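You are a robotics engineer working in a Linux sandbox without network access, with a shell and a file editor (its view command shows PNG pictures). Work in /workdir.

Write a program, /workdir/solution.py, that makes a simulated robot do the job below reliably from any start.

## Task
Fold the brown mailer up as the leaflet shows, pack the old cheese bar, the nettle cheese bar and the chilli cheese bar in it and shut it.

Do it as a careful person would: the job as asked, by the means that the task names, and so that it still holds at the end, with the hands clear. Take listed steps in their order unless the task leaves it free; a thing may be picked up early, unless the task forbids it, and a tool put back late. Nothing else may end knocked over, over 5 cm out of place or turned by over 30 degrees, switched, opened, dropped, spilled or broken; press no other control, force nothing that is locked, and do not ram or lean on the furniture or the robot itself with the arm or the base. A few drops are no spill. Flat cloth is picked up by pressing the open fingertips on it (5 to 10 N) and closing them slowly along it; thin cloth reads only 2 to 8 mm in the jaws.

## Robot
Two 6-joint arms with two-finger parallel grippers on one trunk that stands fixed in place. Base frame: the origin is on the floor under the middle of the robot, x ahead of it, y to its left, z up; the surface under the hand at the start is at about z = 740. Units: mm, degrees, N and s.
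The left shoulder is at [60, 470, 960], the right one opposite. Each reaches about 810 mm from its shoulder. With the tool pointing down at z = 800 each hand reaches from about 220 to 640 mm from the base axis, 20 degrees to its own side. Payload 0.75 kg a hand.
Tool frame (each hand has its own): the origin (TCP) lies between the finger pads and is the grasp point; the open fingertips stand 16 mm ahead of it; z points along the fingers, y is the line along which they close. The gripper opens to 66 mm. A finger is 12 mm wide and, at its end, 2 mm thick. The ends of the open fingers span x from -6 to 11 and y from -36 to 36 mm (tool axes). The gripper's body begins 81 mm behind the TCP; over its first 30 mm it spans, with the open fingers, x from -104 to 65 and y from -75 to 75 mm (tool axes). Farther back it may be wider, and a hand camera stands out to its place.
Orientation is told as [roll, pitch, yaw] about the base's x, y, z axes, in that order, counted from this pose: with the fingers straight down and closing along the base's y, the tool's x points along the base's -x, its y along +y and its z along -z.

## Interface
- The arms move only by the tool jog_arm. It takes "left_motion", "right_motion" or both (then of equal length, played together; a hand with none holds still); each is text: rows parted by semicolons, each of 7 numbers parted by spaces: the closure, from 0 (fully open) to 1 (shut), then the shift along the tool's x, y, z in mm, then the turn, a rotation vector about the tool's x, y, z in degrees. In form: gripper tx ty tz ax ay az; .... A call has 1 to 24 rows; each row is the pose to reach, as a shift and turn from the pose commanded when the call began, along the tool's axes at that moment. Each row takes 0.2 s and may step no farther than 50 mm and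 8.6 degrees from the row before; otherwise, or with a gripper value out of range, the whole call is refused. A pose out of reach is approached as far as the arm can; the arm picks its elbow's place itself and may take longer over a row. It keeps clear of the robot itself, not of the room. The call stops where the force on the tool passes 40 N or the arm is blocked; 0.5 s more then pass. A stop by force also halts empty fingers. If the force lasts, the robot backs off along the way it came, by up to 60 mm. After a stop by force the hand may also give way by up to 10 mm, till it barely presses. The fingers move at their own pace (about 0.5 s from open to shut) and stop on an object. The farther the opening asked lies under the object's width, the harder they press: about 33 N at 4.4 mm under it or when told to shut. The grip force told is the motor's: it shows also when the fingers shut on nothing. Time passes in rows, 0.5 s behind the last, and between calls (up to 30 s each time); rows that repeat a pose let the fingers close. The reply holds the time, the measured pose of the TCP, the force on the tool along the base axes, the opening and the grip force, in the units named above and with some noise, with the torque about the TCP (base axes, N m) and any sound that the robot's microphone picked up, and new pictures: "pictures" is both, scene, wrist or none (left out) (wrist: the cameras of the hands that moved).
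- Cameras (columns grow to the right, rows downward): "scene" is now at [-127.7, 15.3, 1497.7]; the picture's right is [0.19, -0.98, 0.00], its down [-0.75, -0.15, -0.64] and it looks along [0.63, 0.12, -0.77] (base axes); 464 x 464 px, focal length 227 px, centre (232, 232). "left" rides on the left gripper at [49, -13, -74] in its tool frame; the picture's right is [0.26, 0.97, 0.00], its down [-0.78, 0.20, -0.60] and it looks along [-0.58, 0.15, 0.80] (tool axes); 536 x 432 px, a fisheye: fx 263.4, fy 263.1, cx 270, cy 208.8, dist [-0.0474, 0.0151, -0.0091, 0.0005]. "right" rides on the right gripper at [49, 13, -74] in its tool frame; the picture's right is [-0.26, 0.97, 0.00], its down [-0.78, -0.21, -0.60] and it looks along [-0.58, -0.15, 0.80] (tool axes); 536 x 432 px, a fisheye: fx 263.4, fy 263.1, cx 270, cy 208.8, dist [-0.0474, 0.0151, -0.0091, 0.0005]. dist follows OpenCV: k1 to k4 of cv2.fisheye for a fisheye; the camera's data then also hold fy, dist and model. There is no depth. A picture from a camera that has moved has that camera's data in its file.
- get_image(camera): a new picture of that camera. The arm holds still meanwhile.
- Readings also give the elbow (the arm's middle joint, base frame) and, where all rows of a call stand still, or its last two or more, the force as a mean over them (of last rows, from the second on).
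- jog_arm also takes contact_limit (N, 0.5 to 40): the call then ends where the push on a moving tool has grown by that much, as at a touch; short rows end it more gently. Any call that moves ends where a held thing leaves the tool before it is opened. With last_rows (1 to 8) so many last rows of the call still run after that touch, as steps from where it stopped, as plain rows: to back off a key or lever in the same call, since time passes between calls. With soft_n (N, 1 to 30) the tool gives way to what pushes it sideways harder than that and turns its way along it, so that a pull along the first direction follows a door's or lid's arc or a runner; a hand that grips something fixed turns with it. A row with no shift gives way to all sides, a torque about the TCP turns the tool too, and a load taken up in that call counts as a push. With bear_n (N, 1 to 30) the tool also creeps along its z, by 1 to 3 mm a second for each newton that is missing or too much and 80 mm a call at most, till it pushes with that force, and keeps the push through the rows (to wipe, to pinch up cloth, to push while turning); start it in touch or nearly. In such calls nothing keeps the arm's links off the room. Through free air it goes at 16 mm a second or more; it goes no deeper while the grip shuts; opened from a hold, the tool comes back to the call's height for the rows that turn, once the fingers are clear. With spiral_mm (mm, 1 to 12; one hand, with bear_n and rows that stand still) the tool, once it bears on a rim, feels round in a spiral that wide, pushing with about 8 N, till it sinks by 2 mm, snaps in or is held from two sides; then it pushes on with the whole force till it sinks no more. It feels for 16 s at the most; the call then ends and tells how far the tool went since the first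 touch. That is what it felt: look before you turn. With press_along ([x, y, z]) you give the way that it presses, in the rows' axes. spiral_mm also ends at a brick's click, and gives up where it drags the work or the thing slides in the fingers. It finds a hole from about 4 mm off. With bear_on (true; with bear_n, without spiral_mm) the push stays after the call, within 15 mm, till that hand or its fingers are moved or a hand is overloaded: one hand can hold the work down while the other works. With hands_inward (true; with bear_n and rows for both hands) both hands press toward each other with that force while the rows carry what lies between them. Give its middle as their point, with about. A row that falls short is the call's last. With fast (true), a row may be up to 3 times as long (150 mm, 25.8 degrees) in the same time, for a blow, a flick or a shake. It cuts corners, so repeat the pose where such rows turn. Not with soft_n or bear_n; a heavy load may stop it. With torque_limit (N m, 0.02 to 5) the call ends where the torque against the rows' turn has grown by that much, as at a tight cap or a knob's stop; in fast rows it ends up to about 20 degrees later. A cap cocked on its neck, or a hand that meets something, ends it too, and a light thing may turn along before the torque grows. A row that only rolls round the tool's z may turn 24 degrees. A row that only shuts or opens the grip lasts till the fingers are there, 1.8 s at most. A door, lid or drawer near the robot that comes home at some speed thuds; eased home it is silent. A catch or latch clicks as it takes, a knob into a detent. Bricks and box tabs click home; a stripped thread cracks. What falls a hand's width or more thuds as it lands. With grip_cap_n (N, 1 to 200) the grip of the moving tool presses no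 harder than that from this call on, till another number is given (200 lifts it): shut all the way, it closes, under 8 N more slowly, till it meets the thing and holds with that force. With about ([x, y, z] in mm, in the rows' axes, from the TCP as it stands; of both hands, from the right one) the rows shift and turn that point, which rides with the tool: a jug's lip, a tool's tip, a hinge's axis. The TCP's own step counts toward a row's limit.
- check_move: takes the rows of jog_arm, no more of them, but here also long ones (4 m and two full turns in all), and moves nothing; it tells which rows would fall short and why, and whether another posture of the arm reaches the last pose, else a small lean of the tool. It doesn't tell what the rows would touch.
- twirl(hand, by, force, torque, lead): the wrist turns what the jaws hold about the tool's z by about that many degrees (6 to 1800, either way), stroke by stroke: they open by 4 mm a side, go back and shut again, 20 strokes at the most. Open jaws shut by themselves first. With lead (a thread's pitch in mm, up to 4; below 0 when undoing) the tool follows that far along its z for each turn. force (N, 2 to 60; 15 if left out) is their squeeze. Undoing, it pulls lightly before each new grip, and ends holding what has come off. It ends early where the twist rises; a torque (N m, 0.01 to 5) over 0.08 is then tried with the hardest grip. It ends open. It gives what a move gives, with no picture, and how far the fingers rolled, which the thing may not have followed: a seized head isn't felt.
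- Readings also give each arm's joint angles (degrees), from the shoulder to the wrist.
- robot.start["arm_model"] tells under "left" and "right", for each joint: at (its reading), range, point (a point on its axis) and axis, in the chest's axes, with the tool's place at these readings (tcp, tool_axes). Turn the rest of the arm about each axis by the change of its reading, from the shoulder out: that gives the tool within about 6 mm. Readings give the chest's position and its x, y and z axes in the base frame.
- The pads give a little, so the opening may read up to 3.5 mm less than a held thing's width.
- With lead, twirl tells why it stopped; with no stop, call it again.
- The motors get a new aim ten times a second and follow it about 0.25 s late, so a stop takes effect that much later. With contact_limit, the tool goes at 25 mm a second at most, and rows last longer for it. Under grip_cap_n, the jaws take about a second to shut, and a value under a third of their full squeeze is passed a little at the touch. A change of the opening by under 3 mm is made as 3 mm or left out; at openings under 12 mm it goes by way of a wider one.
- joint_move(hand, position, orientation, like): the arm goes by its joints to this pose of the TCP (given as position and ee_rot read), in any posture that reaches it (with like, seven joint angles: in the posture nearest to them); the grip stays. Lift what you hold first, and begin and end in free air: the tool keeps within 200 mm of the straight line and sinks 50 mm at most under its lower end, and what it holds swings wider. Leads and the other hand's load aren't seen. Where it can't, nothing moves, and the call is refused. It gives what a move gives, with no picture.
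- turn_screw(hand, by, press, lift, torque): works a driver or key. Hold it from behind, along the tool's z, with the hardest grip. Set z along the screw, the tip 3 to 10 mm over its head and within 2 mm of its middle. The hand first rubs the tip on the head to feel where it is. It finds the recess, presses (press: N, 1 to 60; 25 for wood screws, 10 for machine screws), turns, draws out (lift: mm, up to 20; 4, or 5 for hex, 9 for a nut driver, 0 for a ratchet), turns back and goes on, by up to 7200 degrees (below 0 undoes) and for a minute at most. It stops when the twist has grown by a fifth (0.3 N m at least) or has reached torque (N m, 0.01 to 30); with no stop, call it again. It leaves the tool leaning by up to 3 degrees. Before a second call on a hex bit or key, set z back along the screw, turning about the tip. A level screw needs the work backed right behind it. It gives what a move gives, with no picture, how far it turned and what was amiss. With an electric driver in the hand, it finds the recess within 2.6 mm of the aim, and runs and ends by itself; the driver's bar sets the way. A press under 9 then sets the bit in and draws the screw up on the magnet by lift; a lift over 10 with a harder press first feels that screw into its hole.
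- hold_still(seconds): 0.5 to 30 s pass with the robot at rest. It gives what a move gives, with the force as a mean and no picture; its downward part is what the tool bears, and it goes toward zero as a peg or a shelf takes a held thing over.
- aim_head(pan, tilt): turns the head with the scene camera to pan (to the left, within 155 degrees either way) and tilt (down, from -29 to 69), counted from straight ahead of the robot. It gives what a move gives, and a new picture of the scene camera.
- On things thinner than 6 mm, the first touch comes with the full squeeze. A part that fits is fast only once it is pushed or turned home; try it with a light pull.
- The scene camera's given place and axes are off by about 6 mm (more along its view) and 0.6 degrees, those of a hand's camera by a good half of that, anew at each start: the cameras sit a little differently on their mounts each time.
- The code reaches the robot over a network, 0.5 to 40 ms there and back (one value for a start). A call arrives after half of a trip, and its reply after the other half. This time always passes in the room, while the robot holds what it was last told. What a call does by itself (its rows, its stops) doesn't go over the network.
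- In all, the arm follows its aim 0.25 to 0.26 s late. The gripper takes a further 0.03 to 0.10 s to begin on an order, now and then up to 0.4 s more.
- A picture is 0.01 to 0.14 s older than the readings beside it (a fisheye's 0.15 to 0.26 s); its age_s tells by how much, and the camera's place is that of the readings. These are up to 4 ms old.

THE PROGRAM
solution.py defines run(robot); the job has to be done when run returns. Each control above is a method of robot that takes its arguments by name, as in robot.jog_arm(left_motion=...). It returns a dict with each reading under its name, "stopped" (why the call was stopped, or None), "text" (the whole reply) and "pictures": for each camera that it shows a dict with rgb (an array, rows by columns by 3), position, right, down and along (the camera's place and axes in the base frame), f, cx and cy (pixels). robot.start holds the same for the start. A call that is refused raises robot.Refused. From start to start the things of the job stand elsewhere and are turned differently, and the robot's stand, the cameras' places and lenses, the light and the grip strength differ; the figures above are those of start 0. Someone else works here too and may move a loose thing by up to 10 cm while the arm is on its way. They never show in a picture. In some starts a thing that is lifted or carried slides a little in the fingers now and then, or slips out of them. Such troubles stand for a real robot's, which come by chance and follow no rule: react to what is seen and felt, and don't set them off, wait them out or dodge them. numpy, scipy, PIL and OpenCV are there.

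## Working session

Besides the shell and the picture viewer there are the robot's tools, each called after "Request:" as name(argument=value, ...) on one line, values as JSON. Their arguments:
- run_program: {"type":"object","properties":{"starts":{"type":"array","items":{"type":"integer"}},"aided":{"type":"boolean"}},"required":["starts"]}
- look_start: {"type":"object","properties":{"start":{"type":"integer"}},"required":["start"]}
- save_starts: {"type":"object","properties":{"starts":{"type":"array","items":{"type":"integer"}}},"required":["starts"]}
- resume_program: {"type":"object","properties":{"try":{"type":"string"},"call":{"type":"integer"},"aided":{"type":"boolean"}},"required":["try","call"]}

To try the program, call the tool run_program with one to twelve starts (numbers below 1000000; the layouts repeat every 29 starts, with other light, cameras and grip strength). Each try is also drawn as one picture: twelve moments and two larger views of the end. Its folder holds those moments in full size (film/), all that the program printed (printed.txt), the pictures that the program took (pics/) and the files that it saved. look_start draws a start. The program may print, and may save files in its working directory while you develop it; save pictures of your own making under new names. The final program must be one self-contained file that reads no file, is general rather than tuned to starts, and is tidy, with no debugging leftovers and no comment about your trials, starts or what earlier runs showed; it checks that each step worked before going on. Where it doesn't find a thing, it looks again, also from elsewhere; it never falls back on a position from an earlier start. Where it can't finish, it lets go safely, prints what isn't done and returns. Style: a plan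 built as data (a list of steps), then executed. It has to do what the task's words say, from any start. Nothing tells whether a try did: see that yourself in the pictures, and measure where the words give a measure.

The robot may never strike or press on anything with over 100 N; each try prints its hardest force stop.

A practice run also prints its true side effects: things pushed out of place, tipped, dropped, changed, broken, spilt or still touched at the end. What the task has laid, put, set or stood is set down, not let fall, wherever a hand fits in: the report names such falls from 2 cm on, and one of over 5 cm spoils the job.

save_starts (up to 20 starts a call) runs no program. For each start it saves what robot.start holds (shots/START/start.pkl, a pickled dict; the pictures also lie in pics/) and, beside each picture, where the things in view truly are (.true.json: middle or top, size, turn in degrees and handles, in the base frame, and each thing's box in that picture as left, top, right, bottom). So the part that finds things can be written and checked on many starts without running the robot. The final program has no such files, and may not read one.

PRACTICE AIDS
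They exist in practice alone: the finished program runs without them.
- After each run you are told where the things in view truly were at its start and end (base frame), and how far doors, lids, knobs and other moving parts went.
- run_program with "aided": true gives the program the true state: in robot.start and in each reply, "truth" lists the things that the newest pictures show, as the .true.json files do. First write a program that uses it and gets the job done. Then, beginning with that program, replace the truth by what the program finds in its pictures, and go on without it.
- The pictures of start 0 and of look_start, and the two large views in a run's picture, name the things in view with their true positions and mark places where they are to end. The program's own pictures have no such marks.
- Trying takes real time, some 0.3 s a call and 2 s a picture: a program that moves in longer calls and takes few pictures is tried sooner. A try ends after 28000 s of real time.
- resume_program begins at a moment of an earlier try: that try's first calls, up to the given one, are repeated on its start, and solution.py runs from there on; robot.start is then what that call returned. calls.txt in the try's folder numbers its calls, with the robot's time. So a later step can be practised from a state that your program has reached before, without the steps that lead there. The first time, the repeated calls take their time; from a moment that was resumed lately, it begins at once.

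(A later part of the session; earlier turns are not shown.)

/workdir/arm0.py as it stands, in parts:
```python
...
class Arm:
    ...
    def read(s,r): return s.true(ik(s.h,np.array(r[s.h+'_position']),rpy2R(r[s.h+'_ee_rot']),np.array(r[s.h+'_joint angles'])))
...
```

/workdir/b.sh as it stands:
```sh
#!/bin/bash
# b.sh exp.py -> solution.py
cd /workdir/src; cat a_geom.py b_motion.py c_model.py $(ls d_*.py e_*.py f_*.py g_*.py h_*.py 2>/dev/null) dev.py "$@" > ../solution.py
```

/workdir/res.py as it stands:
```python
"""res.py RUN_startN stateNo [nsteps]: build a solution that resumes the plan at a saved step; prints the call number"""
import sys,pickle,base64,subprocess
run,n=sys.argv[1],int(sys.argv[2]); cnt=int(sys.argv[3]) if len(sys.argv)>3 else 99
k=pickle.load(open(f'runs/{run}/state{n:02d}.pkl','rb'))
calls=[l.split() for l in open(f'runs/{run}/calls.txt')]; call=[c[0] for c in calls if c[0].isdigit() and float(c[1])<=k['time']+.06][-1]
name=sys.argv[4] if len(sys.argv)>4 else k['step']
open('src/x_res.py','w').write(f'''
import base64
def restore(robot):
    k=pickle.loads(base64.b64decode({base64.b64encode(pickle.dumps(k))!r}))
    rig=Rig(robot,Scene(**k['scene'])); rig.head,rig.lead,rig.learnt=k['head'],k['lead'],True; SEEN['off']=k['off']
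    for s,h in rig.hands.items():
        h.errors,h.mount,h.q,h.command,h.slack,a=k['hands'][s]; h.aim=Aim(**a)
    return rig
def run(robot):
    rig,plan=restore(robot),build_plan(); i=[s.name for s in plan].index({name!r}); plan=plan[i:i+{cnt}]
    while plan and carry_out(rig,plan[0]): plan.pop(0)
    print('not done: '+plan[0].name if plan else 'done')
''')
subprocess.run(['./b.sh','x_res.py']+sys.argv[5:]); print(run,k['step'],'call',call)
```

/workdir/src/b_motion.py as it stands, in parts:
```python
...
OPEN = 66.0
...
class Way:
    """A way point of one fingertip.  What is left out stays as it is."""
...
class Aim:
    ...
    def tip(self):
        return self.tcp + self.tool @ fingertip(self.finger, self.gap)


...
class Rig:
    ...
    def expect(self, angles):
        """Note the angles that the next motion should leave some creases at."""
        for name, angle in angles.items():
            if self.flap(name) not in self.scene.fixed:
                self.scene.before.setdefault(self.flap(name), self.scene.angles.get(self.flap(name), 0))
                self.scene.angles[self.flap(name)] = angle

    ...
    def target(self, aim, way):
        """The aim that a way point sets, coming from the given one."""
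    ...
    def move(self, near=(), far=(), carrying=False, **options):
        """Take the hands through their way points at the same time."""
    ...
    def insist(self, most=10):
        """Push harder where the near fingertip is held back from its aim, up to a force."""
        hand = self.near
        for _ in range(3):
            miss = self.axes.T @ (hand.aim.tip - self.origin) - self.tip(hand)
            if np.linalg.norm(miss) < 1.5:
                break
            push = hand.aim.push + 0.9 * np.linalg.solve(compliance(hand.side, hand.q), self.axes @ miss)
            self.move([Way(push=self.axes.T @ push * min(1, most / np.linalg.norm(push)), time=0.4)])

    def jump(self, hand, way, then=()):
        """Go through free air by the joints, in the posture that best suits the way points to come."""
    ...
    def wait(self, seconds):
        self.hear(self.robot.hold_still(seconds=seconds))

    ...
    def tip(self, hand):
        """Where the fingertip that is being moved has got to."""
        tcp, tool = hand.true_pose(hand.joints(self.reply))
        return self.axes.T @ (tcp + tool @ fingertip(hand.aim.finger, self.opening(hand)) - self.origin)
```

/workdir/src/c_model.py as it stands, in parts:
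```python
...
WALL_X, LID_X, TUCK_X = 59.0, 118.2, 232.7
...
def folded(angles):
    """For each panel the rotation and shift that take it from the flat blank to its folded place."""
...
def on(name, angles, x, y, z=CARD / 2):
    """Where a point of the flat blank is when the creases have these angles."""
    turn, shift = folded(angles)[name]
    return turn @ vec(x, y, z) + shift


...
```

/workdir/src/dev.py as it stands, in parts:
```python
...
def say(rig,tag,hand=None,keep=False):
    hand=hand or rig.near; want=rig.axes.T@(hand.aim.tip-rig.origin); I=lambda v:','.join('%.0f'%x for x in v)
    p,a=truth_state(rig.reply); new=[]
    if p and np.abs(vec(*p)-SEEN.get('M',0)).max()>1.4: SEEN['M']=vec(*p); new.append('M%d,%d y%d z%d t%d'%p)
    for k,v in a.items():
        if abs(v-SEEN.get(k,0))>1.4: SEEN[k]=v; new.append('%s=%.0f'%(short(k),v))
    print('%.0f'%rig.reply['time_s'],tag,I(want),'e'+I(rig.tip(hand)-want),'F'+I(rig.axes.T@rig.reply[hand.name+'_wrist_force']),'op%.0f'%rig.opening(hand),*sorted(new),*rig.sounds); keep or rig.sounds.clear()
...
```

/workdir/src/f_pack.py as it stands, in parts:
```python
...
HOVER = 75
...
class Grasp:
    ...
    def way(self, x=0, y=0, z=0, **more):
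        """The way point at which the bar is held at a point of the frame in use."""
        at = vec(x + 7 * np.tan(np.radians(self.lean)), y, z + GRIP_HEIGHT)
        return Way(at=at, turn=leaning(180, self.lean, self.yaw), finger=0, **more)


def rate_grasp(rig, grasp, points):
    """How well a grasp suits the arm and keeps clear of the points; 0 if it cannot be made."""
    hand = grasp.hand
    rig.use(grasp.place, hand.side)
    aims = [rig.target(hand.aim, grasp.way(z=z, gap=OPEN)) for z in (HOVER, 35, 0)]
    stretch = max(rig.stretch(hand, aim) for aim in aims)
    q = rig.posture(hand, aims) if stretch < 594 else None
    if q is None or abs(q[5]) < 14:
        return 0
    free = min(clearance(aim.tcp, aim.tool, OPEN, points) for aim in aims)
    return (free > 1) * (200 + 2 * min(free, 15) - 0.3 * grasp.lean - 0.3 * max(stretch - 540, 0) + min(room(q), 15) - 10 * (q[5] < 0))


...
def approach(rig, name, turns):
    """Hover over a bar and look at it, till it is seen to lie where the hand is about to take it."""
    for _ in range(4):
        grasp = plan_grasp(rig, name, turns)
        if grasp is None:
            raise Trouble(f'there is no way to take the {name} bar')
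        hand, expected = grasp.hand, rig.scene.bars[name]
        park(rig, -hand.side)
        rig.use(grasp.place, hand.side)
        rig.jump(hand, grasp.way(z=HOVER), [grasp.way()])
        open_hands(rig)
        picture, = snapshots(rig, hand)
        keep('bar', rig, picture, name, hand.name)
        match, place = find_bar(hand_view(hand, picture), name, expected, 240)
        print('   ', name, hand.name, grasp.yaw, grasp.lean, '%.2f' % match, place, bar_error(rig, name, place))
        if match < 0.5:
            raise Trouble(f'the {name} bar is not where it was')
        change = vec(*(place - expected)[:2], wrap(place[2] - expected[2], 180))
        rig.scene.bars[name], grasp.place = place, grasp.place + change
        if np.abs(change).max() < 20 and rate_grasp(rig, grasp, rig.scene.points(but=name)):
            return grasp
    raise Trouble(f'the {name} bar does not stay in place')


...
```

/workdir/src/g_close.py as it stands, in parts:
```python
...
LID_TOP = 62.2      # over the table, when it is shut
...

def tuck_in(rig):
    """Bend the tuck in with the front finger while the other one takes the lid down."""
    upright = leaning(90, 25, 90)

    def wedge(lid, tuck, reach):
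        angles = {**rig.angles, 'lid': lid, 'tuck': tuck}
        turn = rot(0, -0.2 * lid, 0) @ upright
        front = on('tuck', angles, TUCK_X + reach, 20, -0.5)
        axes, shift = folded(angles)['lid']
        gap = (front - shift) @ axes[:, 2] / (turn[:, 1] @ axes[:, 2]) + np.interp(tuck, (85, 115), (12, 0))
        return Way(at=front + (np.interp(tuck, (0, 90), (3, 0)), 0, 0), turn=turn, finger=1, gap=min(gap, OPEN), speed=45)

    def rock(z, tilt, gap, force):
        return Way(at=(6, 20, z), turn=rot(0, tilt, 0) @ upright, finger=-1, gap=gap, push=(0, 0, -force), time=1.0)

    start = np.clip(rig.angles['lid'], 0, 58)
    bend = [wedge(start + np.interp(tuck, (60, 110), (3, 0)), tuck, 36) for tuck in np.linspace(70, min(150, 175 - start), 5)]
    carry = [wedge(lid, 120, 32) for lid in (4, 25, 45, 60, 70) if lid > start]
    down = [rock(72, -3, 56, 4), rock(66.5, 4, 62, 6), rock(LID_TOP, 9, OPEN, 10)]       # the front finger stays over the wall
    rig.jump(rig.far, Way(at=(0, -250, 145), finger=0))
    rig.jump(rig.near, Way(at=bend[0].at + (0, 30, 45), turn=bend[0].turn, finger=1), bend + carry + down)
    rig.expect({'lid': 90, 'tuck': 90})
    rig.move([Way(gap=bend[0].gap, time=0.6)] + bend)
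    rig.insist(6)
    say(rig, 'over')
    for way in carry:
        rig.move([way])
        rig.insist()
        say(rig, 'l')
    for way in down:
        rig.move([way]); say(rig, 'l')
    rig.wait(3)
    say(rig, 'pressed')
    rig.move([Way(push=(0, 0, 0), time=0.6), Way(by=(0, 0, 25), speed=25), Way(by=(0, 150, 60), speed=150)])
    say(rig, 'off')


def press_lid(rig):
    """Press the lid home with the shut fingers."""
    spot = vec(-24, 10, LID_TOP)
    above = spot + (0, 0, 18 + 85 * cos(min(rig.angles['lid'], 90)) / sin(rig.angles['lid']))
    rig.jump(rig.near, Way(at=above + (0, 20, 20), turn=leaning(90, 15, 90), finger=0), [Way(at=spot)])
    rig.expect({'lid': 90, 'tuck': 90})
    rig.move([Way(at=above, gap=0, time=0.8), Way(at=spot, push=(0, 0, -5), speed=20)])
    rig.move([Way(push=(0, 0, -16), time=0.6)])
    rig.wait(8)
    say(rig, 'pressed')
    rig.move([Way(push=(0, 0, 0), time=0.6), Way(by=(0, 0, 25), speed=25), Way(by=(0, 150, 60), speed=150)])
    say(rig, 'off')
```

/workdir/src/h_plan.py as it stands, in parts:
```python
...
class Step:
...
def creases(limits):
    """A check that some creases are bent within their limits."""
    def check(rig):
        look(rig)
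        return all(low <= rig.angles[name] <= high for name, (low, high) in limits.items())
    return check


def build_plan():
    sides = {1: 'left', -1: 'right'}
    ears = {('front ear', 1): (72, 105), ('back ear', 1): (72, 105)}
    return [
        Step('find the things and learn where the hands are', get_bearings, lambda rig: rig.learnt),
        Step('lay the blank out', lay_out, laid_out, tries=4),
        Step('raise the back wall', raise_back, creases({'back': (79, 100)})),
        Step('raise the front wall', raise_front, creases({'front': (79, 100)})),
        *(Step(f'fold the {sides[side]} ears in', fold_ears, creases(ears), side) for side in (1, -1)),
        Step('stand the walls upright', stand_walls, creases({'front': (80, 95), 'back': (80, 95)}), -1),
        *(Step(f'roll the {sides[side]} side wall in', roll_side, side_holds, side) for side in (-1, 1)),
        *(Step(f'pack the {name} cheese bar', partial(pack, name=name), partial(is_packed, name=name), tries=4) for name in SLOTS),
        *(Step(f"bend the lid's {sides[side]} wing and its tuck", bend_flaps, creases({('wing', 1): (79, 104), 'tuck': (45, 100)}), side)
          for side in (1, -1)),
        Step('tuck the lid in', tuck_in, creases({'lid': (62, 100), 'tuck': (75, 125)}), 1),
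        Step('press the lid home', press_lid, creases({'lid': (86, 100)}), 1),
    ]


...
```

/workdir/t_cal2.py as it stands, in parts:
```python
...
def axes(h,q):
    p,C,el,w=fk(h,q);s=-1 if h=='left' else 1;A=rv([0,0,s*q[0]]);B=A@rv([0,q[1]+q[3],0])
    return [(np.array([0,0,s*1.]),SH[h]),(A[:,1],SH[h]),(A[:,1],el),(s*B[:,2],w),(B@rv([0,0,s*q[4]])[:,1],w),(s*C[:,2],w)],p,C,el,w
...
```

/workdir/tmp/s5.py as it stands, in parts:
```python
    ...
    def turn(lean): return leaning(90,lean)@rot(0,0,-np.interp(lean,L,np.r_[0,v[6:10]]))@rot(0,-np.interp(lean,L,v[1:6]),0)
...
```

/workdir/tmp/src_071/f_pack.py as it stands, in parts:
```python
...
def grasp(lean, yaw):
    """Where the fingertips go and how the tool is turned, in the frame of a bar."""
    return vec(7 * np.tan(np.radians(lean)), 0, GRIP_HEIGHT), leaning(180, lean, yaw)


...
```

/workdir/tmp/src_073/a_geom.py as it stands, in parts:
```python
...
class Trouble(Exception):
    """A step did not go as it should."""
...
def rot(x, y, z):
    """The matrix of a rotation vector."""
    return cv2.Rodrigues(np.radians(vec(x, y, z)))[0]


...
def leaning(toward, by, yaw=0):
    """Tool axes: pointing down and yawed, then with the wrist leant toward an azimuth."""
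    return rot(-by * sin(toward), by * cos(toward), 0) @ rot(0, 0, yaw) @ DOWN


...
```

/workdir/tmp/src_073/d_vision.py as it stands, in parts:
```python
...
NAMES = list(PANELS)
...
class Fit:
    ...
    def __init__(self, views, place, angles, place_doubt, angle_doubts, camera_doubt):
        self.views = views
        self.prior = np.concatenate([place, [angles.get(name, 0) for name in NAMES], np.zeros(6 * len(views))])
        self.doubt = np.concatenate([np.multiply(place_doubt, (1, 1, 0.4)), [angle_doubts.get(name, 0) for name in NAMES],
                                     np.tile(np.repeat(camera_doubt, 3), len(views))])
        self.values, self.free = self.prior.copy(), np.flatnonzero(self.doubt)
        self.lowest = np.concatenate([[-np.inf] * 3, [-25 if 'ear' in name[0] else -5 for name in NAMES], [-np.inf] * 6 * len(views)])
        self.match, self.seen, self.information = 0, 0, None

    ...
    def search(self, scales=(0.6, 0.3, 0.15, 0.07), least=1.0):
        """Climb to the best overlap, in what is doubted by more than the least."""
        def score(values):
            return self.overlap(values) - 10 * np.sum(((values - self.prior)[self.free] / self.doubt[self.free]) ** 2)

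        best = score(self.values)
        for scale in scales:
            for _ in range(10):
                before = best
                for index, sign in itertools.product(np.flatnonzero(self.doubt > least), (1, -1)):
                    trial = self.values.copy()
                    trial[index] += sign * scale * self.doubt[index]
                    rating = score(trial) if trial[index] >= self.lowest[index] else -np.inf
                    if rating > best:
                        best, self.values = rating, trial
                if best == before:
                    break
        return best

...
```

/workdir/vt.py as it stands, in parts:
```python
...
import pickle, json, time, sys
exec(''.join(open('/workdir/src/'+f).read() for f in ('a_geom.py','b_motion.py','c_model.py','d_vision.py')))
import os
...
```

View /workdir/tmp/a.png

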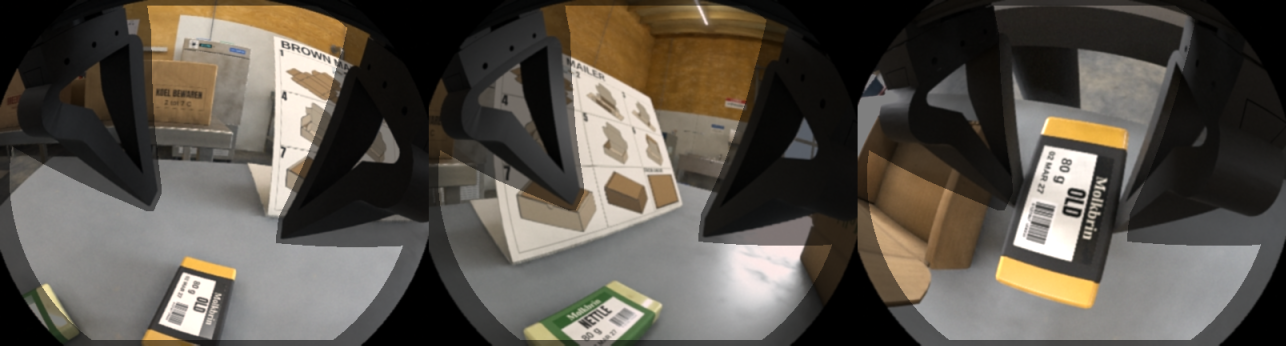

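```bash
cd /workdir && cat > sub.py <<'E'
def sub(f,a,b,n=1):
    s=open('/workdir/src/'+f).read(); assert s.count(a)>=1,(f,a); assert n!=1 or s.count(a)==1,(f,a,s.count(a)); open('/workdir/src/'+f,'w').write(s.replace(a,b))
E
python3 - <<'E'
from sub import sub
sub('b_motion.py','''            miss = self.axes.T @ (hand.aim.tip - self.origin) - self.tip(hand)
''','''            miss = self.miss(hand)
''')
s=open('src/b_motion.py').read().rstrip('\n')+'''

    def miss(self, hand):
        """The way from that fingertip to its aim."""
        return self.axes.T @ (hand.aim.tip - self.origin) - self.tip(hand)


'''
open('src/b_motion.py','w').write(s)
sub('g_close.py',"def wedge(lid, tuck, reach):","def wedge(lid, tuck, reach, slack=0):")
sub('g_close.py',"(turn[:, 1] @ axes[:, 2]) + np.interp(tuck, (85, 115), (12, 0))","(turn[:, 1] @ axes[:, 2]) + slack")
sub('g_close.py',"""    bend = [wedge(start + np.interp(tuck, (60, 110), (3, 0)), tuck, 36) for tuck in np.linspace(70, min(150, 175 - start), 5)]
""","""    bend = [wedge(start + lean, min(tuck, 175 - start), 36, slack)
            for lean, tuck, slack in ((2, 65, 28), (1, 90, 28), (0, 110, 22), (0, 122, 6), (0, 135, 0), (0, 150, 0))]
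""")
sub('g_close.py',"""    rig.move([Way(gap=bend[0].gap, time=0.6)] + bend)
    rig.insist(6)
    say(rig, 'over')
    for way in carry:
        rig.move([way])
        rig.insist()
        say(rig, 'l')
""","""    for ways in [[Way(gap=bend[0].gap, time=0.6)] + bend[:3], bend[3:] + [Way(time=3)]] + [[way] for way in carry]:
        rig.move(ways)
        say(rig, 'l')
        if np.linalg.norm(rig.miss(rig.near)) > 13:
            raise Trouble('the fingers have caught on the lid')
        rig.insist()
        say(rig, '  i')
""")
sub('f_pack.py','''        return Way(at=at, turn=leaning(180, self.lean, self.yaw), finger=0, **more)
''','''        return Way(at=at, turn=leaning(180, self.lean, self.yaw), finger=0, **more)

    def hover(self, **more):
        """The way point from which the hand's camera sees the whole bar."""
        return self.way(-1.2 * self.lean * (self.yaw == 0), 0, HOVER, **more)
''')
sub('f_pack.py',"""    aims = [rig.target(hand.aim, grasp.way(z=z, gap=OPEN)) for z in (HOVER, 35, 0)]""","""    aims = [rig.target(hand.aim, way) for way in [grasp.hover(gap=OPEN)] + [grasp.way(z=z, gap=OPEN) for z in (50, 25, 0)]]""")
sub('f_pack.py',"rig.jump(hand, grasp.way(z=HOVER), [grasp.way()])","rig.jump(hand, grasp.hover(), [grasp.way(z=28), grasp.way()])")
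E
ls runs/074_start0/state* | tail -4; python3 res.py 074_start0 15
```

```text
runs/074_start0/state14.pkl
runs/074_start0/state15.pkl
runs/074_start0/state16.pkl
runs/074_start0/state17.pkl
074_start0 tuck the lid in call 722
```

Request:
resume_program(try="074_start0", call=722, aided=true)

```text
start 0: the program ran to its end; ended at 1208 s after 89 calls; force stops 0; side effects: none; picture: runs/075_start0/film.png
truly, at the start (base frame, mm): brown mailer middle [294.0, 18.0, 741.0], turned -78.0 degrees; old cheese bar middle [312.0, 483.0, 749.0], turned 85.0 degrees; brown mailer inside top [298.0, 19.0, 743.0], turned -78.0 degrees; nettle cheese bar middle [341.0, 338.0, 749.0], turned -34.0 degrees; chilli cheese bar middle [487.0, -175.0, 749.0], turned -15.0 degrees; brown mailer front wall middle [208.0, 0.0, 741.0], turned to 0.0 degrees (shut 90.0, open 0.0); brown mailer back wall middle [381.0, 36.0, 741.0], turned to -0.0 degrees (shut 90.0, open 0.0); brown mailer left inner wall middle [254.0, 212.0, 741.0], turned to 0.0 degrees (shut 90.0, open 0.0); brown mailer left back ear middle [354.0, 159.0, 741.0], turned to 0.0 degrees (shut 90.0, open 0.0); brown mailer right outer wall middle [321.0, -112.0, 741.0], turned to -0.0 degrees (shut 90.0, open 0.0); brown mailer left wall top middle [260.0, 180.0, 741.0], turned to 0.0 degrees (shut 90.0, open 0.0); brown mailer right front ear middle [235.0, -123.0, 741.0], turned to -0.0 degrees (shut 90.0, open 0.0); brown mailer left outer wall middle [267.0, 148.0, 741.0], turned to -0.0 degrees (shut 90.0, open 0.0); brown mailer right back ear middle [405.0, -88.0, 741.0], turned to 0.0 degrees (shut 90.0, open 0.0); brown mailer right wall top middle [328.0, -145.0, 741.0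], turned to 0.0 degrees (shut 90.0, open 0.0); brown mailer left lid wing middle [444.0, 165.0, 741.0], turned to 0.0 degrees (shut 90.0, open 0.0)
truly, at the end (base frame, mm): brown mailer middle [362.0, 17.0, 741.0], turned -86.0 degrees; old cheese bar middle [375.0, -39.0, 752.0], turned 9.0 degrees; brown mailer inside top [366.0, 17.0, 743.0], turned -86.0 degrees; nettle cheese bar middle [367.0, 77.0, 752.0], turned 0.0 degrees; chilli cheese bar middle [367.0, 19.0, 752.0], turned -176.0 degrees; brown mailer left lid wing middle [394.0, 111.0, 859.0], turned to 92.2 degrees (shut 90.0, open 0.0); brown mailer right lid wing middle [407.0, -71.0, 859.0], turned to 93.5 degrees (shut 90.0, open 0.0); brown mailer left wall top middle [356.0, 117.0, 801.0], turned to 87.8 degrees (shut 90.0, open 0.0); brown mailer right wall top middle [369.0, -83.0, 801.0], turned to 87.1 degrees (shut 90.0, open 0.0); brown mailer left outer wall middle [355.0, 120.0, 771.0], turned to 89.5 degrees (shut 90.0, open 0.0); brown mailer left inner wall middle [356.0, 113.0, 772.0], turned to 91.5 degrees (shut 90.0, open 0.0); brown mailer left back ear middle [388.0, 119.0, 770.0], turned to 89.5 degrees (shut 90.0, open 0.0); brown mailer right outer wall middle [370.0, -86.0, 771.0], turned to 89.5 degrees (shut 90.0, open 0.0); brown mailer left front ear middle [323.0, 115.0, 770.0], turned to 89.5 degrees (shut 90.0, open 0.0); brown mailer right inner wall middle [369.0, -79.0, 772.0], turned to 92.2 degrees (shut 90.0, open 0.0); brown mailer right front ear middle [336.0, -85.0, 770.0], turned to 89.5 degrees (shut 90.0, open 0.0)
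truly, parts that move: brown mailer front wall turns from 90 (shut) to 0 (open) degrees: 0 at the start, 0 to 144.1 on the way, 89.5 at the end; brown mailer back wall turns from 90 (shut) to 0 (open) degrees: -0 at the start, -0 to 143 on the way, 90 at the end; brown mailer left inner wall turns from 90 (shut) to 0 (open) degrees: 0 at the start, 0 to 107.1 on the way, 91.5 at the end; brown mailer left back ear turns from 90 (shut) to 0 (open) degrees: 0 at the start, -17.7 to 145.3 on the way, 89.5 at the end; brown mailer right outer wall turns from 90 (shut) to 0 (open) degrees: -0 at the start, -0.1 to 90.5 on the way, 89.5 at the end; brown mailer left wall top turns from 90 (shut) to 0 (open) degrees: 0 at the start, -0.1 to 98.4 on the way, 87.8 at the end; brown mailer right front ear turns from 90 (shut) to 0 (open) degrees: -0 at the start, -21.6 to 153.3 on the way, 89.5 at the end; brown mailer left outer wall turns from 90 (shut) to 0 (open) degrees: -0 at the start, -0.2 to 90.4 on the way, 89.5 at the end
not done: tuck the lid in
```

```bash
cd /workdir; head -40 runs/075_start0/log.txt | cut -c1-150
```

```text
== 1094 tuck the lid in lead 1
1102 l 24,20,164 e0,-1,6 F0,1,6 op58 Lbe=90 Lfe=90 Li=92 Lo=90 Lt=88 Lw=92 M384,-4 y-2 z741 t0 Rt=87 Rw=94 b=90 t=99
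1105   i 24,20,164 e-1,-1,-2 F-5,2,5 op58 f=90 l=3 t=111
1109 l 39,20,145 e4,-2,1 F-6,5,4 op20 l=0 t=150
1112   i 39,20,145 e-2,-1,-2 F2,-4,1 op20 l=3 t=151
1113 l 25,20,159 e-3,7,-8 F10,-9,-1 op29 M382,1 y0 z741 t0 t=130
1116   i 25,20,159 e1,0,1 F6,-4,-2 op29 t=120
1118 l -8,20,140 e8,-2,12 F9,-6,2 op32 l=14 t=114
tuck the lid in: the fingers have caught on the lid
1136 LOOK 369,8,1 d-0.4,1.3,-0.2 m0.89/1437 l=2 t=74 Lw=85(92) Rw=88(94)
== 1136 tuck the lid in lead 1
1144 l 23,20,164 e-0,-0,3 F1,-0,5 op58 M367,8 y1 z741 t0 l=-0 t=105
1145   i 23,20,164 e-0,-0,1 F0,-0,4 op58 t=108
1149 l 38,20,145 e3,-2,4 F-5,5,2 op22 t=146
1152   i 38,20,145 e-2,0,-0 F-3,2,3 op21 l=3 t=148
1154 l 25,20,159 e-3,8,-12 F4,-5,-4 op29 M364,13 y3 z742 t0 t=136
tuck the lid in: the fingers have caught on the lid
1173 LOOK 367,13,3 d0.6,1.0,0.7 m0.94/1251 l=-0? t=89 Lw=83(92) Rw=87(94)
== 1173 tuck the lid in lead 1
1180 l 26,20,165 e-1,-0,3 F1,0,4 op58 l=-1 t=104
1181   i 26,20,165 e-1,-0,-0 F-2,1,4 op58 t=109
1186 l 41,20,145 e4,-3,3 F-6,7,2 op20 t=149
1188   i 41,20,145 e-2,-2,0 F-1,-0,2 op20 l=3
1190 l 25,20,159 e-1,8,-12 F8,-9,-3 op29 M362,17 y4 z742 t1 t=138
tuck the lid in: the fingers have caught on the lid
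1208 LOOK 365,17,4 d0.6,1.1,0.2 m0.95/1251 l=-0? t=89 Lw=82(92) Rw=85(94)
not done: tuck the lid in
```

```bash
cd /workdir && python3 - <<'E'
from sub import sub
sub('g_close.py',"turn=turn, finger=1, gap=min(gap, OPEN), speed=45)","turn=turn, finger=1, gap=min(gap, OPEN),\n                   push=(0, 0, -np.interp(tuck, (65, 110), (0, 4.5))), speed=35)")
sub('g_close.py',"""        if np.linalg.norm(rig.miss(rig.near)) > 13:
            raise Trouble('the fingers have caught on the lid')
        rig.insist()
        say(rig, '  i')
""","""        if np.linalg.norm(rig.miss(rig.near)) > 16:
            raise Trouble('the fingers have caught on the lid')
""")
sub('g_close.py',"Way(time=3)]]","Way(time=7)]]")
E
python3 res.py 074_start0 15
```

```text
074_start0 tuck the lid in call 722
```

Request:
resume_program(try="074_start0", call=722, aided=true)

```text
start 0: the program ran to its end; ended at 1268 s after 107 calls; force stops 0; side effects: none; picture: runs/076_start0/film.png
truly, at the start (base frame, mm): brown mailer middle [294.0, 18.0, 741.0], turned -78.0 degrees; old cheese bar middle [312.0, 483.0, 749.0], turned 85.0 degrees; brown mailer inside top [298.0, 19.0, 743.0], turned -78.0 degrees; nettle cheese bar middle [341.0, 338.0, 749.0], turned -34.0 degrees; chilli cheese bar middle [487.0, -175.0, 749.0], turned -15.0 degrees; brown mailer front wall middle [208.0, 0.0, 741.0], turned to 0.0 degrees (shut 90.0, open 0.0); brown mailer back wall middle [381.0, 36.0, 741.0], turned to -0.0 degrees (shut 90.0, open 0.0); brown mailer left inner wall middle [254.0, 212.0, 741.0], turned to 0.0 degrees (shut 90.0, open 0.0); brown mailer left back ear middle [354.0, 159.0, 741.0], turned to 0.0 degrees (shut 90.0, open 0.0); brown mailer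 right outer wall middle [321.0, -112.0, 741.0], turned to -0.0 degrees (shut 90.0, open 0.0); brown mailer left wall top middle [260.0, 180.0, 741.0], turned to 0.0 degrees (shut 90.0, open 0.0); brown mailer right front ear middle [235.0, -123.0, 741.0], turned to -0.0 degrees (shut 90.0, open 0.0); brown mailer left outer wall middle [267.0, 148.0, 741.0], turned to -0.0 degrees (shut 90.0, open 0.0); brown mailer right back ear middle [405.0, -88.0, 741.0], turned to 0.0 degrees (shut 90.0, open 0.0); brown mailer right wall top middle [328.0, -145.0, 741.0], turned to 0.0 degrees (shut 90.0, open 0.0); brown mailer left lid wing middle [444.0, 165.0, 741.0], turned to 0.0 degrees (shut 90.0, open 0.0)
truly, at the end (base frame, mm): brown mailer left wall top middle [380.0, 106.0, 801.0], turned to 87.8 degrees (shut 90.0, open 0.0); brown mailer right wall top middle [382.0, -94.0, 801.0], turned to 87.1 degrees (shut 90.0, open 0.0); brown mailer left outer wall middle [380.0, 110.0, 771.0], turned to 89.5 degrees (shut 90.0, open 0.0); brown mailer right outer wall middle [382.0, -97.0, 771.0], turned to 89.5 degrees (shut 90.0, open 0.0); brown mailer left lid wing middle [380.0, 97.0, 777.0], turned to 92.2 degrees (shut 90.0, open 0.0); brown mailer left inner wall middle [380.0, 102.0, 772.0], turned to 91.5 degrees (shut 90.0, open 0.0); brown mailer right lid wing middle [381.0, -85.0, 777.0], turned to 93.4 degrees (shut 90.0, open 0.0); brown mailer right inner wall middle [382.0, -90.0, 772.0], turned to 92.2 degrees (shut 90.0, open 0.0); brown mailer lid middle [381.0, 6.0, 799.0], turned to 90.6 degrees (shut 90.0, open 0.0); brown mailer back wall middle [439.0, 7.0, 771.0], turned to 91.1 degrees (shut 90.0, open 0.0); brown mailer tuck flap middle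 [324.0, 6.0, 771.0], turned to 89.1 degrees (shut 90.0, open 0.0); brown mailer front wall middle [321.0, 6.0, 771.0], turned to 89.3 degrees (shut 90.0, open 0.0); leaflet middle [724.0, 56.0, 873.0], turned -98.0 degrees
truly, parts that move: brown mailer front wall turns from 90 (shut) to 0 (open) degrees: 0 at the start, 0 to 89.5 on the way, 89.3 at the end; brown mailer back wall turns from 90 (shut) to 0 (open) degrees: -0 at the start, -0 to 91.3 on the way, 91.1 at the end; brown mailer left inner wall turns from 90 (shut) to 0 (open) degrees: 0 at the start, 0 to 91.5 on the way, 91.5 at the end; brown mailer left back ear turns from 90 (shut) to 0 (open) degrees: 0 at the start, 0 to 89.5 on the way, 89.5 at the end; brown mailer right outer wall turns from 90 (shut) to 0 (open) degrees: -0 at the start, -0 to 89.5 on the way, 89.5 at the end; brown mailer left wall top turns from 90 (shut) to 0 (open) degrees: 0 at the start, 0 to 87.8 on the way, 87.8 at the end; brown mailer right front ear turns from 90 (shut) to 0 (open) degrees: -0 at the start, -0 to 89.5 on the way, 89.5 at the end; brown mailer left outer wall turns from 90 (shut) to 0 (open) degrees: -0 at the start, -0 to 89.5 on the way, 89.5 at the end
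not done: press the lid home
```

```bash
cd /workdir; head -40 runs/076_start0/log.txt | cut -c1-150
```

```text
== 1094 tuck the lid in lead 1
1102 l 24,20,164 e-3,-0,-1 F0,-1,6 op58 Lbe=90 Li=92 Lo=90 Lt=88 Lw=92 M384,-4 y-2 z741 t0 Rt=87 Rw=94 b=90 f=90 l=2 t=109
1112 l 39,20,145 e1,-2,-2 F1,-1,5 op20 l=1 t=151
1113 l 25,20,159 e1,4,-15 F10,-9,-3 op28 M382,0 y0 z742 t0 l=2 t=140
1115 l -8,20,140 e6,4,-2 F8,-7,2 op30 Lfe=90 M378,1 y0 z741 t0 l=16 t=134
1117 l -31,20,112 e4,3,1 F6,-4,4 op37 l=35 t=132
1118 l -41,20,87 e-0,1,0 F1,0,7 op44 l=54
1120 l -44,20,69 e0,1,1 F-0,0,9 op52 l=64 t=130
1122 l 6,20,72 e2,-3,10 F-5,7,13 op57 M380,-2 y1 z741 t0 l=65 t=126
1123 l 6,20,66 e4,-3,14 F-8,9,18 op62 t=120
1125 l 6,20,62 e6,-3,16 F-8,11,23 op66 l=70 t=111
1128 pressed 6,20,62 e6,-3,16 F-8,11,24 op66
1132 off 6,170,147 e1,1,-1 F8,-3,-2 op65 M376,6 y1 z741 t0 Ro=90 l=41 t=90
1140 LOOK 376,6,2 d-2.2,0.9,0.6 m0.82/1248 l=43 t=90 Lw=85(92) Rw=89(94)
== 1140 tuck the lid in lead 1
1148 l -36,20,115 e-6,1,-4 F-6,5,1 op65 Ri=92 t=104
1157 l -23,20,110 e-5,1,-6 F-2,1,4 op34 M378,6 y1 z741 t0 l=51 t=127
1158 l -31,20,112 e-3,3,-7 F5,-5,0 op38 t=116
1160 l -41,20,87 e-4,2,-3 F-0,-0,6 op45 l=64 t=108
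1161 l -44,20,69 e-6,2,-4 F0,-1,5 op54 M380,7 y0 z741 t0 l=75 t=100
1163 l 6,20,72 e-3,0,-2 F-4,5,3 op57 l=82 t=97
1165 l 6,20,66 e-3,1,-1 F-3,4,5 op61 l=86 t=94
1166 l 6,20,62 e-3,1,-2 F-4,4,10 op64 l=91 t=90
1170 pressed 6,20,62 e-3,1,-2 F-4,4,10 op64
1173 off 6,170,147 e-1,1,-1 F5,-4,-3 op64
1181 LOOK 382,7,1 d-0.4,1.0,0.6 m0.79/1435 l=86(91) t=102(90) Lw=85(92) Rw=89(94)
== 1181 press the lid home lead 1
1197 pressed -24,10,62 e-4,3,-5 F1,-1,22 op0
1200 off -24,160,147 e-1,0,-0 F5,-5,-2 op0
1211 LOOK 382,7,1 d-0.2,1.2,0.6 m0.76/1208 l=122(91) t=90 Lw=87(92) Rw=89(94)
== 1211 press the lid home lead 1
1226 pressed -24,10,62 e-2,3,-4 F1,1,22 op0
1229 off -24,160,147 e-1,-1,-1 F6,-6,-3 op0
1239 LOOK 382,7,1 d-1.0,1.6,-0.4 m0.73/1233 l=131(91) t=80(89)
== 1239 press the lid home lead 1
1254 pressed -24,10,62 e-2,3,-4 F1,0,21 op0
1258 off -24,160,147 e0,0,-1 F6,-5,-2 op0
1268 LOOK 382,7,1 d-1.0,1.5,-0.3 m0.76/1235 l=131(91) t=80(89)
not done: press the lid home
```

```bash
cd /workdir && python3 - <<'E'
from sub import sub
s=open('src/g_close.py').read(); a=s.index('def tuck_in'); b=s.index('def press_lid')
s=s[:a]+'''def over_lid(tilt):
    return rot(0, tilt, 0) @ leaning(90, 25, 90)


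def wedge(rig, lid, tuck, reach, force, slack=0):
    """The way point with the front fingertip on the tuck and the other one behind the lid."""
    angles = {**rig.angles, 'lid': lid, 'tuck': tuck}
    turn = over_lid(-lid / 3)
    front = on('tuck', angles, TUCK_X + reach, 20, -0.5)
    axes, shift = folded(angles)['lid']
    gap = (front - shift) @ axes[:, 2] / (turn[:, 1] @ axes[:, 2]) + slack
    return Way(at=front, turn=turn, finger=1, gap=min(gap, OPEN), push=(0, 0, -force), speed=35)


def enter_wedge(rig, ways, then):
    """Come down astride the crease between the lid and the tuck."""
    rig.jump(rig.far, Way(at=(0, -250, 145), finger=0))
    rig.jump(rig.near, Way(at=ways[0].at + (0, 20, 40), turn=ways[0].turn, finger=1), ways + then)
    rig.move([Way(gap=ways[0].gap, time=0.6)] + ways)
    say(rig, 'in')
    if np.linalg.norm(rig.miss(rig.near)) > 14:
        raise Trouble('the fingers have caught on the lid')


def squeeze_tuck(rig):
    """Bend the tuck on till it stays square to the lid."""
    lid = rig.angles['lid']
    over = [wedge(rig, lid, 122, 36, 4, 6), wedge(rig, lid, 135, 36, 4), wedge(rig, lid, 152, 36, 4)]
    rig.expect({'tuck': 90, 'lid': lid})
    enter_wedge(rig, [wedge(rig, lid + 2, 65, 36, 0, 28), wedge(rig, lid + 1, 90, 36, 2, 28), wedge(rig, lid, 110, 36, 4, 22)], over)
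    rig.move(over)
    say(rig, 'over')
    rig.wait(8)
    rig.move([wedge(rig, lid, 125, 36, 0, 14), wedge(rig, lid, 100, 36, 0, 28), Way(by=(0, 10, 45)), Way(by=(0, 120, 0), speed=150)])
    say(rig, 'off')


def tuck_in(rig):
    """Take the lid down with the back finger while the front one steers the tuck into the box."""
    def rock(z, tilt, gap, force):
        return Way(at=(-10, 20, z), turn=over_lid(tilt), finger=-1, gap=gap, push=(0, 0, -force), time=1.0)

    start = np.clip(rig.angles['lid'], 0, 58)
    carry = [wedge(rig, lid, 116, 29, 2.5) for lid in (start, 20, 40, 55, 65, 73) if lid >= start]
    down = [rock(76, -9, 50, 3), rock(69, 1, 64, 5), rock(LID_TOP, 7, OPEN, 9)]       # the front finger stays above the wall
    rig.expect({'lid': 90, 'tuck': 90})
    enter_wedge(rig, [wedge(rig, start, 88, 29, 0, 28), wedge(rig, start, 112, 29, 2, 18)], carry + down)
    for way in carry + down:
        rig.move([way]); say(rig, 'l')
    rig.wait(3)
    say(rig, 'pressed')
    rig.move([Way(push=(0, 0, 0), time=0.6), Way(by=(0, 0, 25), speed=25), Way(by=(0, 150, 60), speed=150)])
    say(rig, 'off')


'''+s[b:]
open('src/g_close.py','w').write(s)
sub('h_plan.py',"        Step('tuck the lid in', tuck_in, creases({'lid': (62, 100), 'tuck': (75, 125)}), 1),\n        Step('press the lid home', press_lid, creases({'lid': (86, 100)}), 1),",
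"        Step('bend the tuck square', squeeze_tuck, creases({'tuck': (78, 105)}), 1),\n        Step('tuck the lid in', tuck_in, creases({'lid': (62, 100), 'tuck': (75, 125)}), 1),\n        Step('press the lid home', press_lid, creases({'lid': (82, 100)}), 1),")
sub('d_vision.py',"""        self.lowest = np.concatenate([[-np.inf] * 3, [-25 if 'ear' in name[0] else -5 for name in NAMES], [-np.inf] * 6 * len(views)])
""","""        self.limits = [(-np.inf, np.inf)] * len(self.prior)
        self.limits[3:3 + len(NAMES)] = [(-25 if 'ear' in name[0] else -5, 91 if name == 'lid' else 170) for name in NAMES]
""")
sub('d_vision.py',"if trial[index] >= self.lowest[index] else","if self.limits[index][0] <= trial[index] <= self.limits[index][1] else")
E
python3 res.py 074_start0 15 9 "bend the tuck square"
```

```text
074_start0 tuck the lid in call 722
```

Request:
resume_program(try="074_start0", call=722, aided=true)

```text
start 0: the program ran to its end; ended at 1188 s after 63 calls; force stops 0; side effects: none; picture: runs/077_start0/film.png
truly, at the start (base frame, mm): brown mailer middle [294.0, 18.0, 741.0], turned -78.0 degrees; old cheese bar middle [312.0, 483.0, 749.0], turned 85.0 degrees; brown mailer inside top [298.0, 19.0, 743.0], turned -78.0 degrees; nettle cheese bar middle [341.0, 338.0, 749.0], turned -34.0 degrees; chilli cheese bar middle [487.0, -175.0, 749.0], turned -15.0 degrees; brown mailer front wall middle [208.0, 0.0, 741.0], turned to 0.0 degrees (shut 90.0, open 0.0); brown mailer back wall middle [381.0, 36.0, 741.0], turned to -0.0 degrees (shut 90.0, open 0.0); brown mailer left inner wall middle [254.0, 212.0, 741.0], turned to 0.0 degrees (shut 90.0, open 0.0); brown mailer left back ear middle [354.0, 159.0, 741.0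], turned to 0.0 degrees (shut 90.0, open 0.0); brown mailer right outer wall middle [321.0, -112.0, 741.0], turned to -0.0 degrees (shut 90.0, open 0.0); brown mailer left wall top middle [260.0, 180.0, 741.0], turned to 0.0 degrees (shut 90.0, open 0.0); brown mailer right front ear middle [235.0, -123.0, 741.0], turned to -0.0 degrees (shut 90.0, open 0.0); brown mailer left outer wall middle [267.0, 148.0, 741.0], turned to -0.0 degrees (shut 90.0, open 0.0); brown mailer right back ear middle [405.0, -88.0, 741.0], turned to 0.0 degrees (shut 90.0, open 0.0); brown mailer right wall top middle [328.0, -145.0, 741.0], turned to 0.0 degrees (shut 90.0, open 0.0); brown mailer left lid wing middle [444.0, 165.0, 741.0], turned to 0.0 degrees (shut 90.0, open 0.0)
truly, at the end (base frame, mm): brown mailer left wall top middle [388.0, 96.0, 801.0], turned to 87.8 degrees (shut 90.0, open 0.0); brown mailer right wall top middle [382.0, -104.0, 801.0], turned to 87.1 degrees (shut 90.0, open 0.0); brown mailer left outer wall middle [388.0, 100.0, 771.0], turned to 89.5 degrees (shut 90.0, open 0.0); brown mailer right outer wall middle [382.0, -107.0, 771.0], turned to 89.5 degrees (shut 90.0, open 0.0); brown mailer left lid wing middle [388.0, 87.0, 777.0], turned to 92.3 degrees (shut 90.0, open 0.0); brown mailer left inner wall middle [388.0, 93.0, 772.0], turned to 91.5 degrees (shut 90.0, open 0.0); brown mailer right lid wing middle [382.0, -94.0, 777.0], turned to 93.5 degrees (shut 90.0, open 0.0); brown mailer right inner wall middle [382.0, -100.0, 772.0], turned to 92.2 degrees (shut 90.0, open 0.0); brown mailer lid middle [385.0, -4.0, 798.0], turned to 90.8 degrees (shut 90.0, open 0.0); brown mailer back wall middle [443.0, -6.0, 771.0], turned to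 91.2 degrees (shut 90.0, open 0.0); brown mailer tuck flap middle [329.0, -2.0, 770.0], turned to 89.9 degrees (shut 90.0, open 0.0); brown mailer front wall middle [326.0, -2.0, 771.0], turned to 89.2 degrees (shut 90.0, open 0.0); leaflet middle [724.0, 56.0, 873.0], turned -98.0 degrees
truly, parts that move: brown mailer front wall turns from 90 (shut) to 0 (open) degrees: 0 at the start, 0 to 89.5 on the way, 89.2 at the end; brown mailer back wall turns from 90 (shut) to 0 (open) degrees: -0 at the start, -0 to 91.3 on the way, 91.2 at the end; brown mailer left inner wall turns from 90 (shut) to 0 (open) degrees: 0 at the start, 0 to 91.5 on the way, 91.5 at the end; brown mailer left back ear turns from 90 (shut) to 0 (open) degrees: 0 at the start, 0 to 89.5 on the way, 89.5 at the end; brown mailer right outer wall turns from 90 (shut) to 0 (open) degrees: -0 at the start, -0 to 89.5 on the way, 89.5 at the end; brown mailer left wall top turns from 90 (shut) to 0 (open) degrees: 0 at the start, 0 to 87.8 on the way, 87.8 at the end; brown mailer right front ear turns from 90 (shut) to 0 (open) degrees: -0 at the start, -0 to 89.5 on the way, 89.5 at the end; brown mailer left outer wall turns from 90 (shut) to 0 (open) degrees: -0 at the start, -0 to 89.5 on the way, 89.5 at the end
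done
```

```bash
cd /workdir; head -40 runs/077_start0/log.txt | cut -c1-150
```

```text
== 1094 bend the tuck square lead 1
1101 in 24,20,164 e-3,-1,-1 F-1,-1,6 op58 Lbe=90 Li=92 Lo=90 Lt=88 Lw=92 M384,-4 y-2 z741 t0 Rt=87 Rw=94 b=90 f=90 l=2 t=108
1103 over 40,20,144 e-1,-2,1 F-7,6,5 op19 t=151
1114 off 22,150,215 e-1,-0,-0 F9,-6,1 op65 Rbe=90 Rfe=90 Ri=92 Ro=90 l=-1 t=90
1124 LOOK 387,-4,-1 d0.4,0.8,0.5 m0.93/1241 l=-1 t=90 Lw=84(92) Rw=88(94)
== 1124 tuck the lid in lead 1
1132 in 33,20,166 e-1,-1,-0 F8,-8,2 op47 Lfe=90 l=1 t=111
1132 l 33,20,165 e-2,-1,-2 F9,-9,3 op28 t=119
1134 l -0,20,149 e2,-0,1 F8,-9,2 op29 l=16 t=117
1136 l -27,20,123 e2,-0,3 F5,-5,3 op30 l=36 t=119
1137 l -40,20,99 e-2,-1,3 F1,-2,4 op35 l=52 t=115
1138 l -46,20,81 e-4,-2,1 F-0,-1,8 op38 l=63 t=113
1139 l -47,20,66 e-4,-2,1 F-1,-2,5 op42 l=72
1141 l -10,20,76 e-1,-1,1 F-4,4,3 op50 l=77 t=100
1142 l -10,20,69 e0,1,-1 F-2,4,4 op64 l=84 t=95
1144 l -10,20,62 e-2,2,-3 F-4,5,9 op64 l=91 t=91
1147 pressed -10,20,62 e-2,2,-3 F-4,5,9 op64
1150 off -10,170,147 e-2,-1,-0 F5,-4,-2 op64
1159 LOOK 387,-3,-2 d-0.4,1.7,0.3 m0.81/1475 l=86(90) t=106(91) Lw=84(92) Rw=87(94)
== 1159 press the lid home lead 1
1175 pressed -24,10,62 e-2,2,-5 F0,1,18 op0
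1178 off -24,160,147 e0,-0,-1 F6,-5,-2 op0
1188 LOOK 387,-3,-2 d-0.5,1.6,0.3 m0.80/1494 l=86(91) t=114(90) Lw=84(92) Rw=87(94)
done
```

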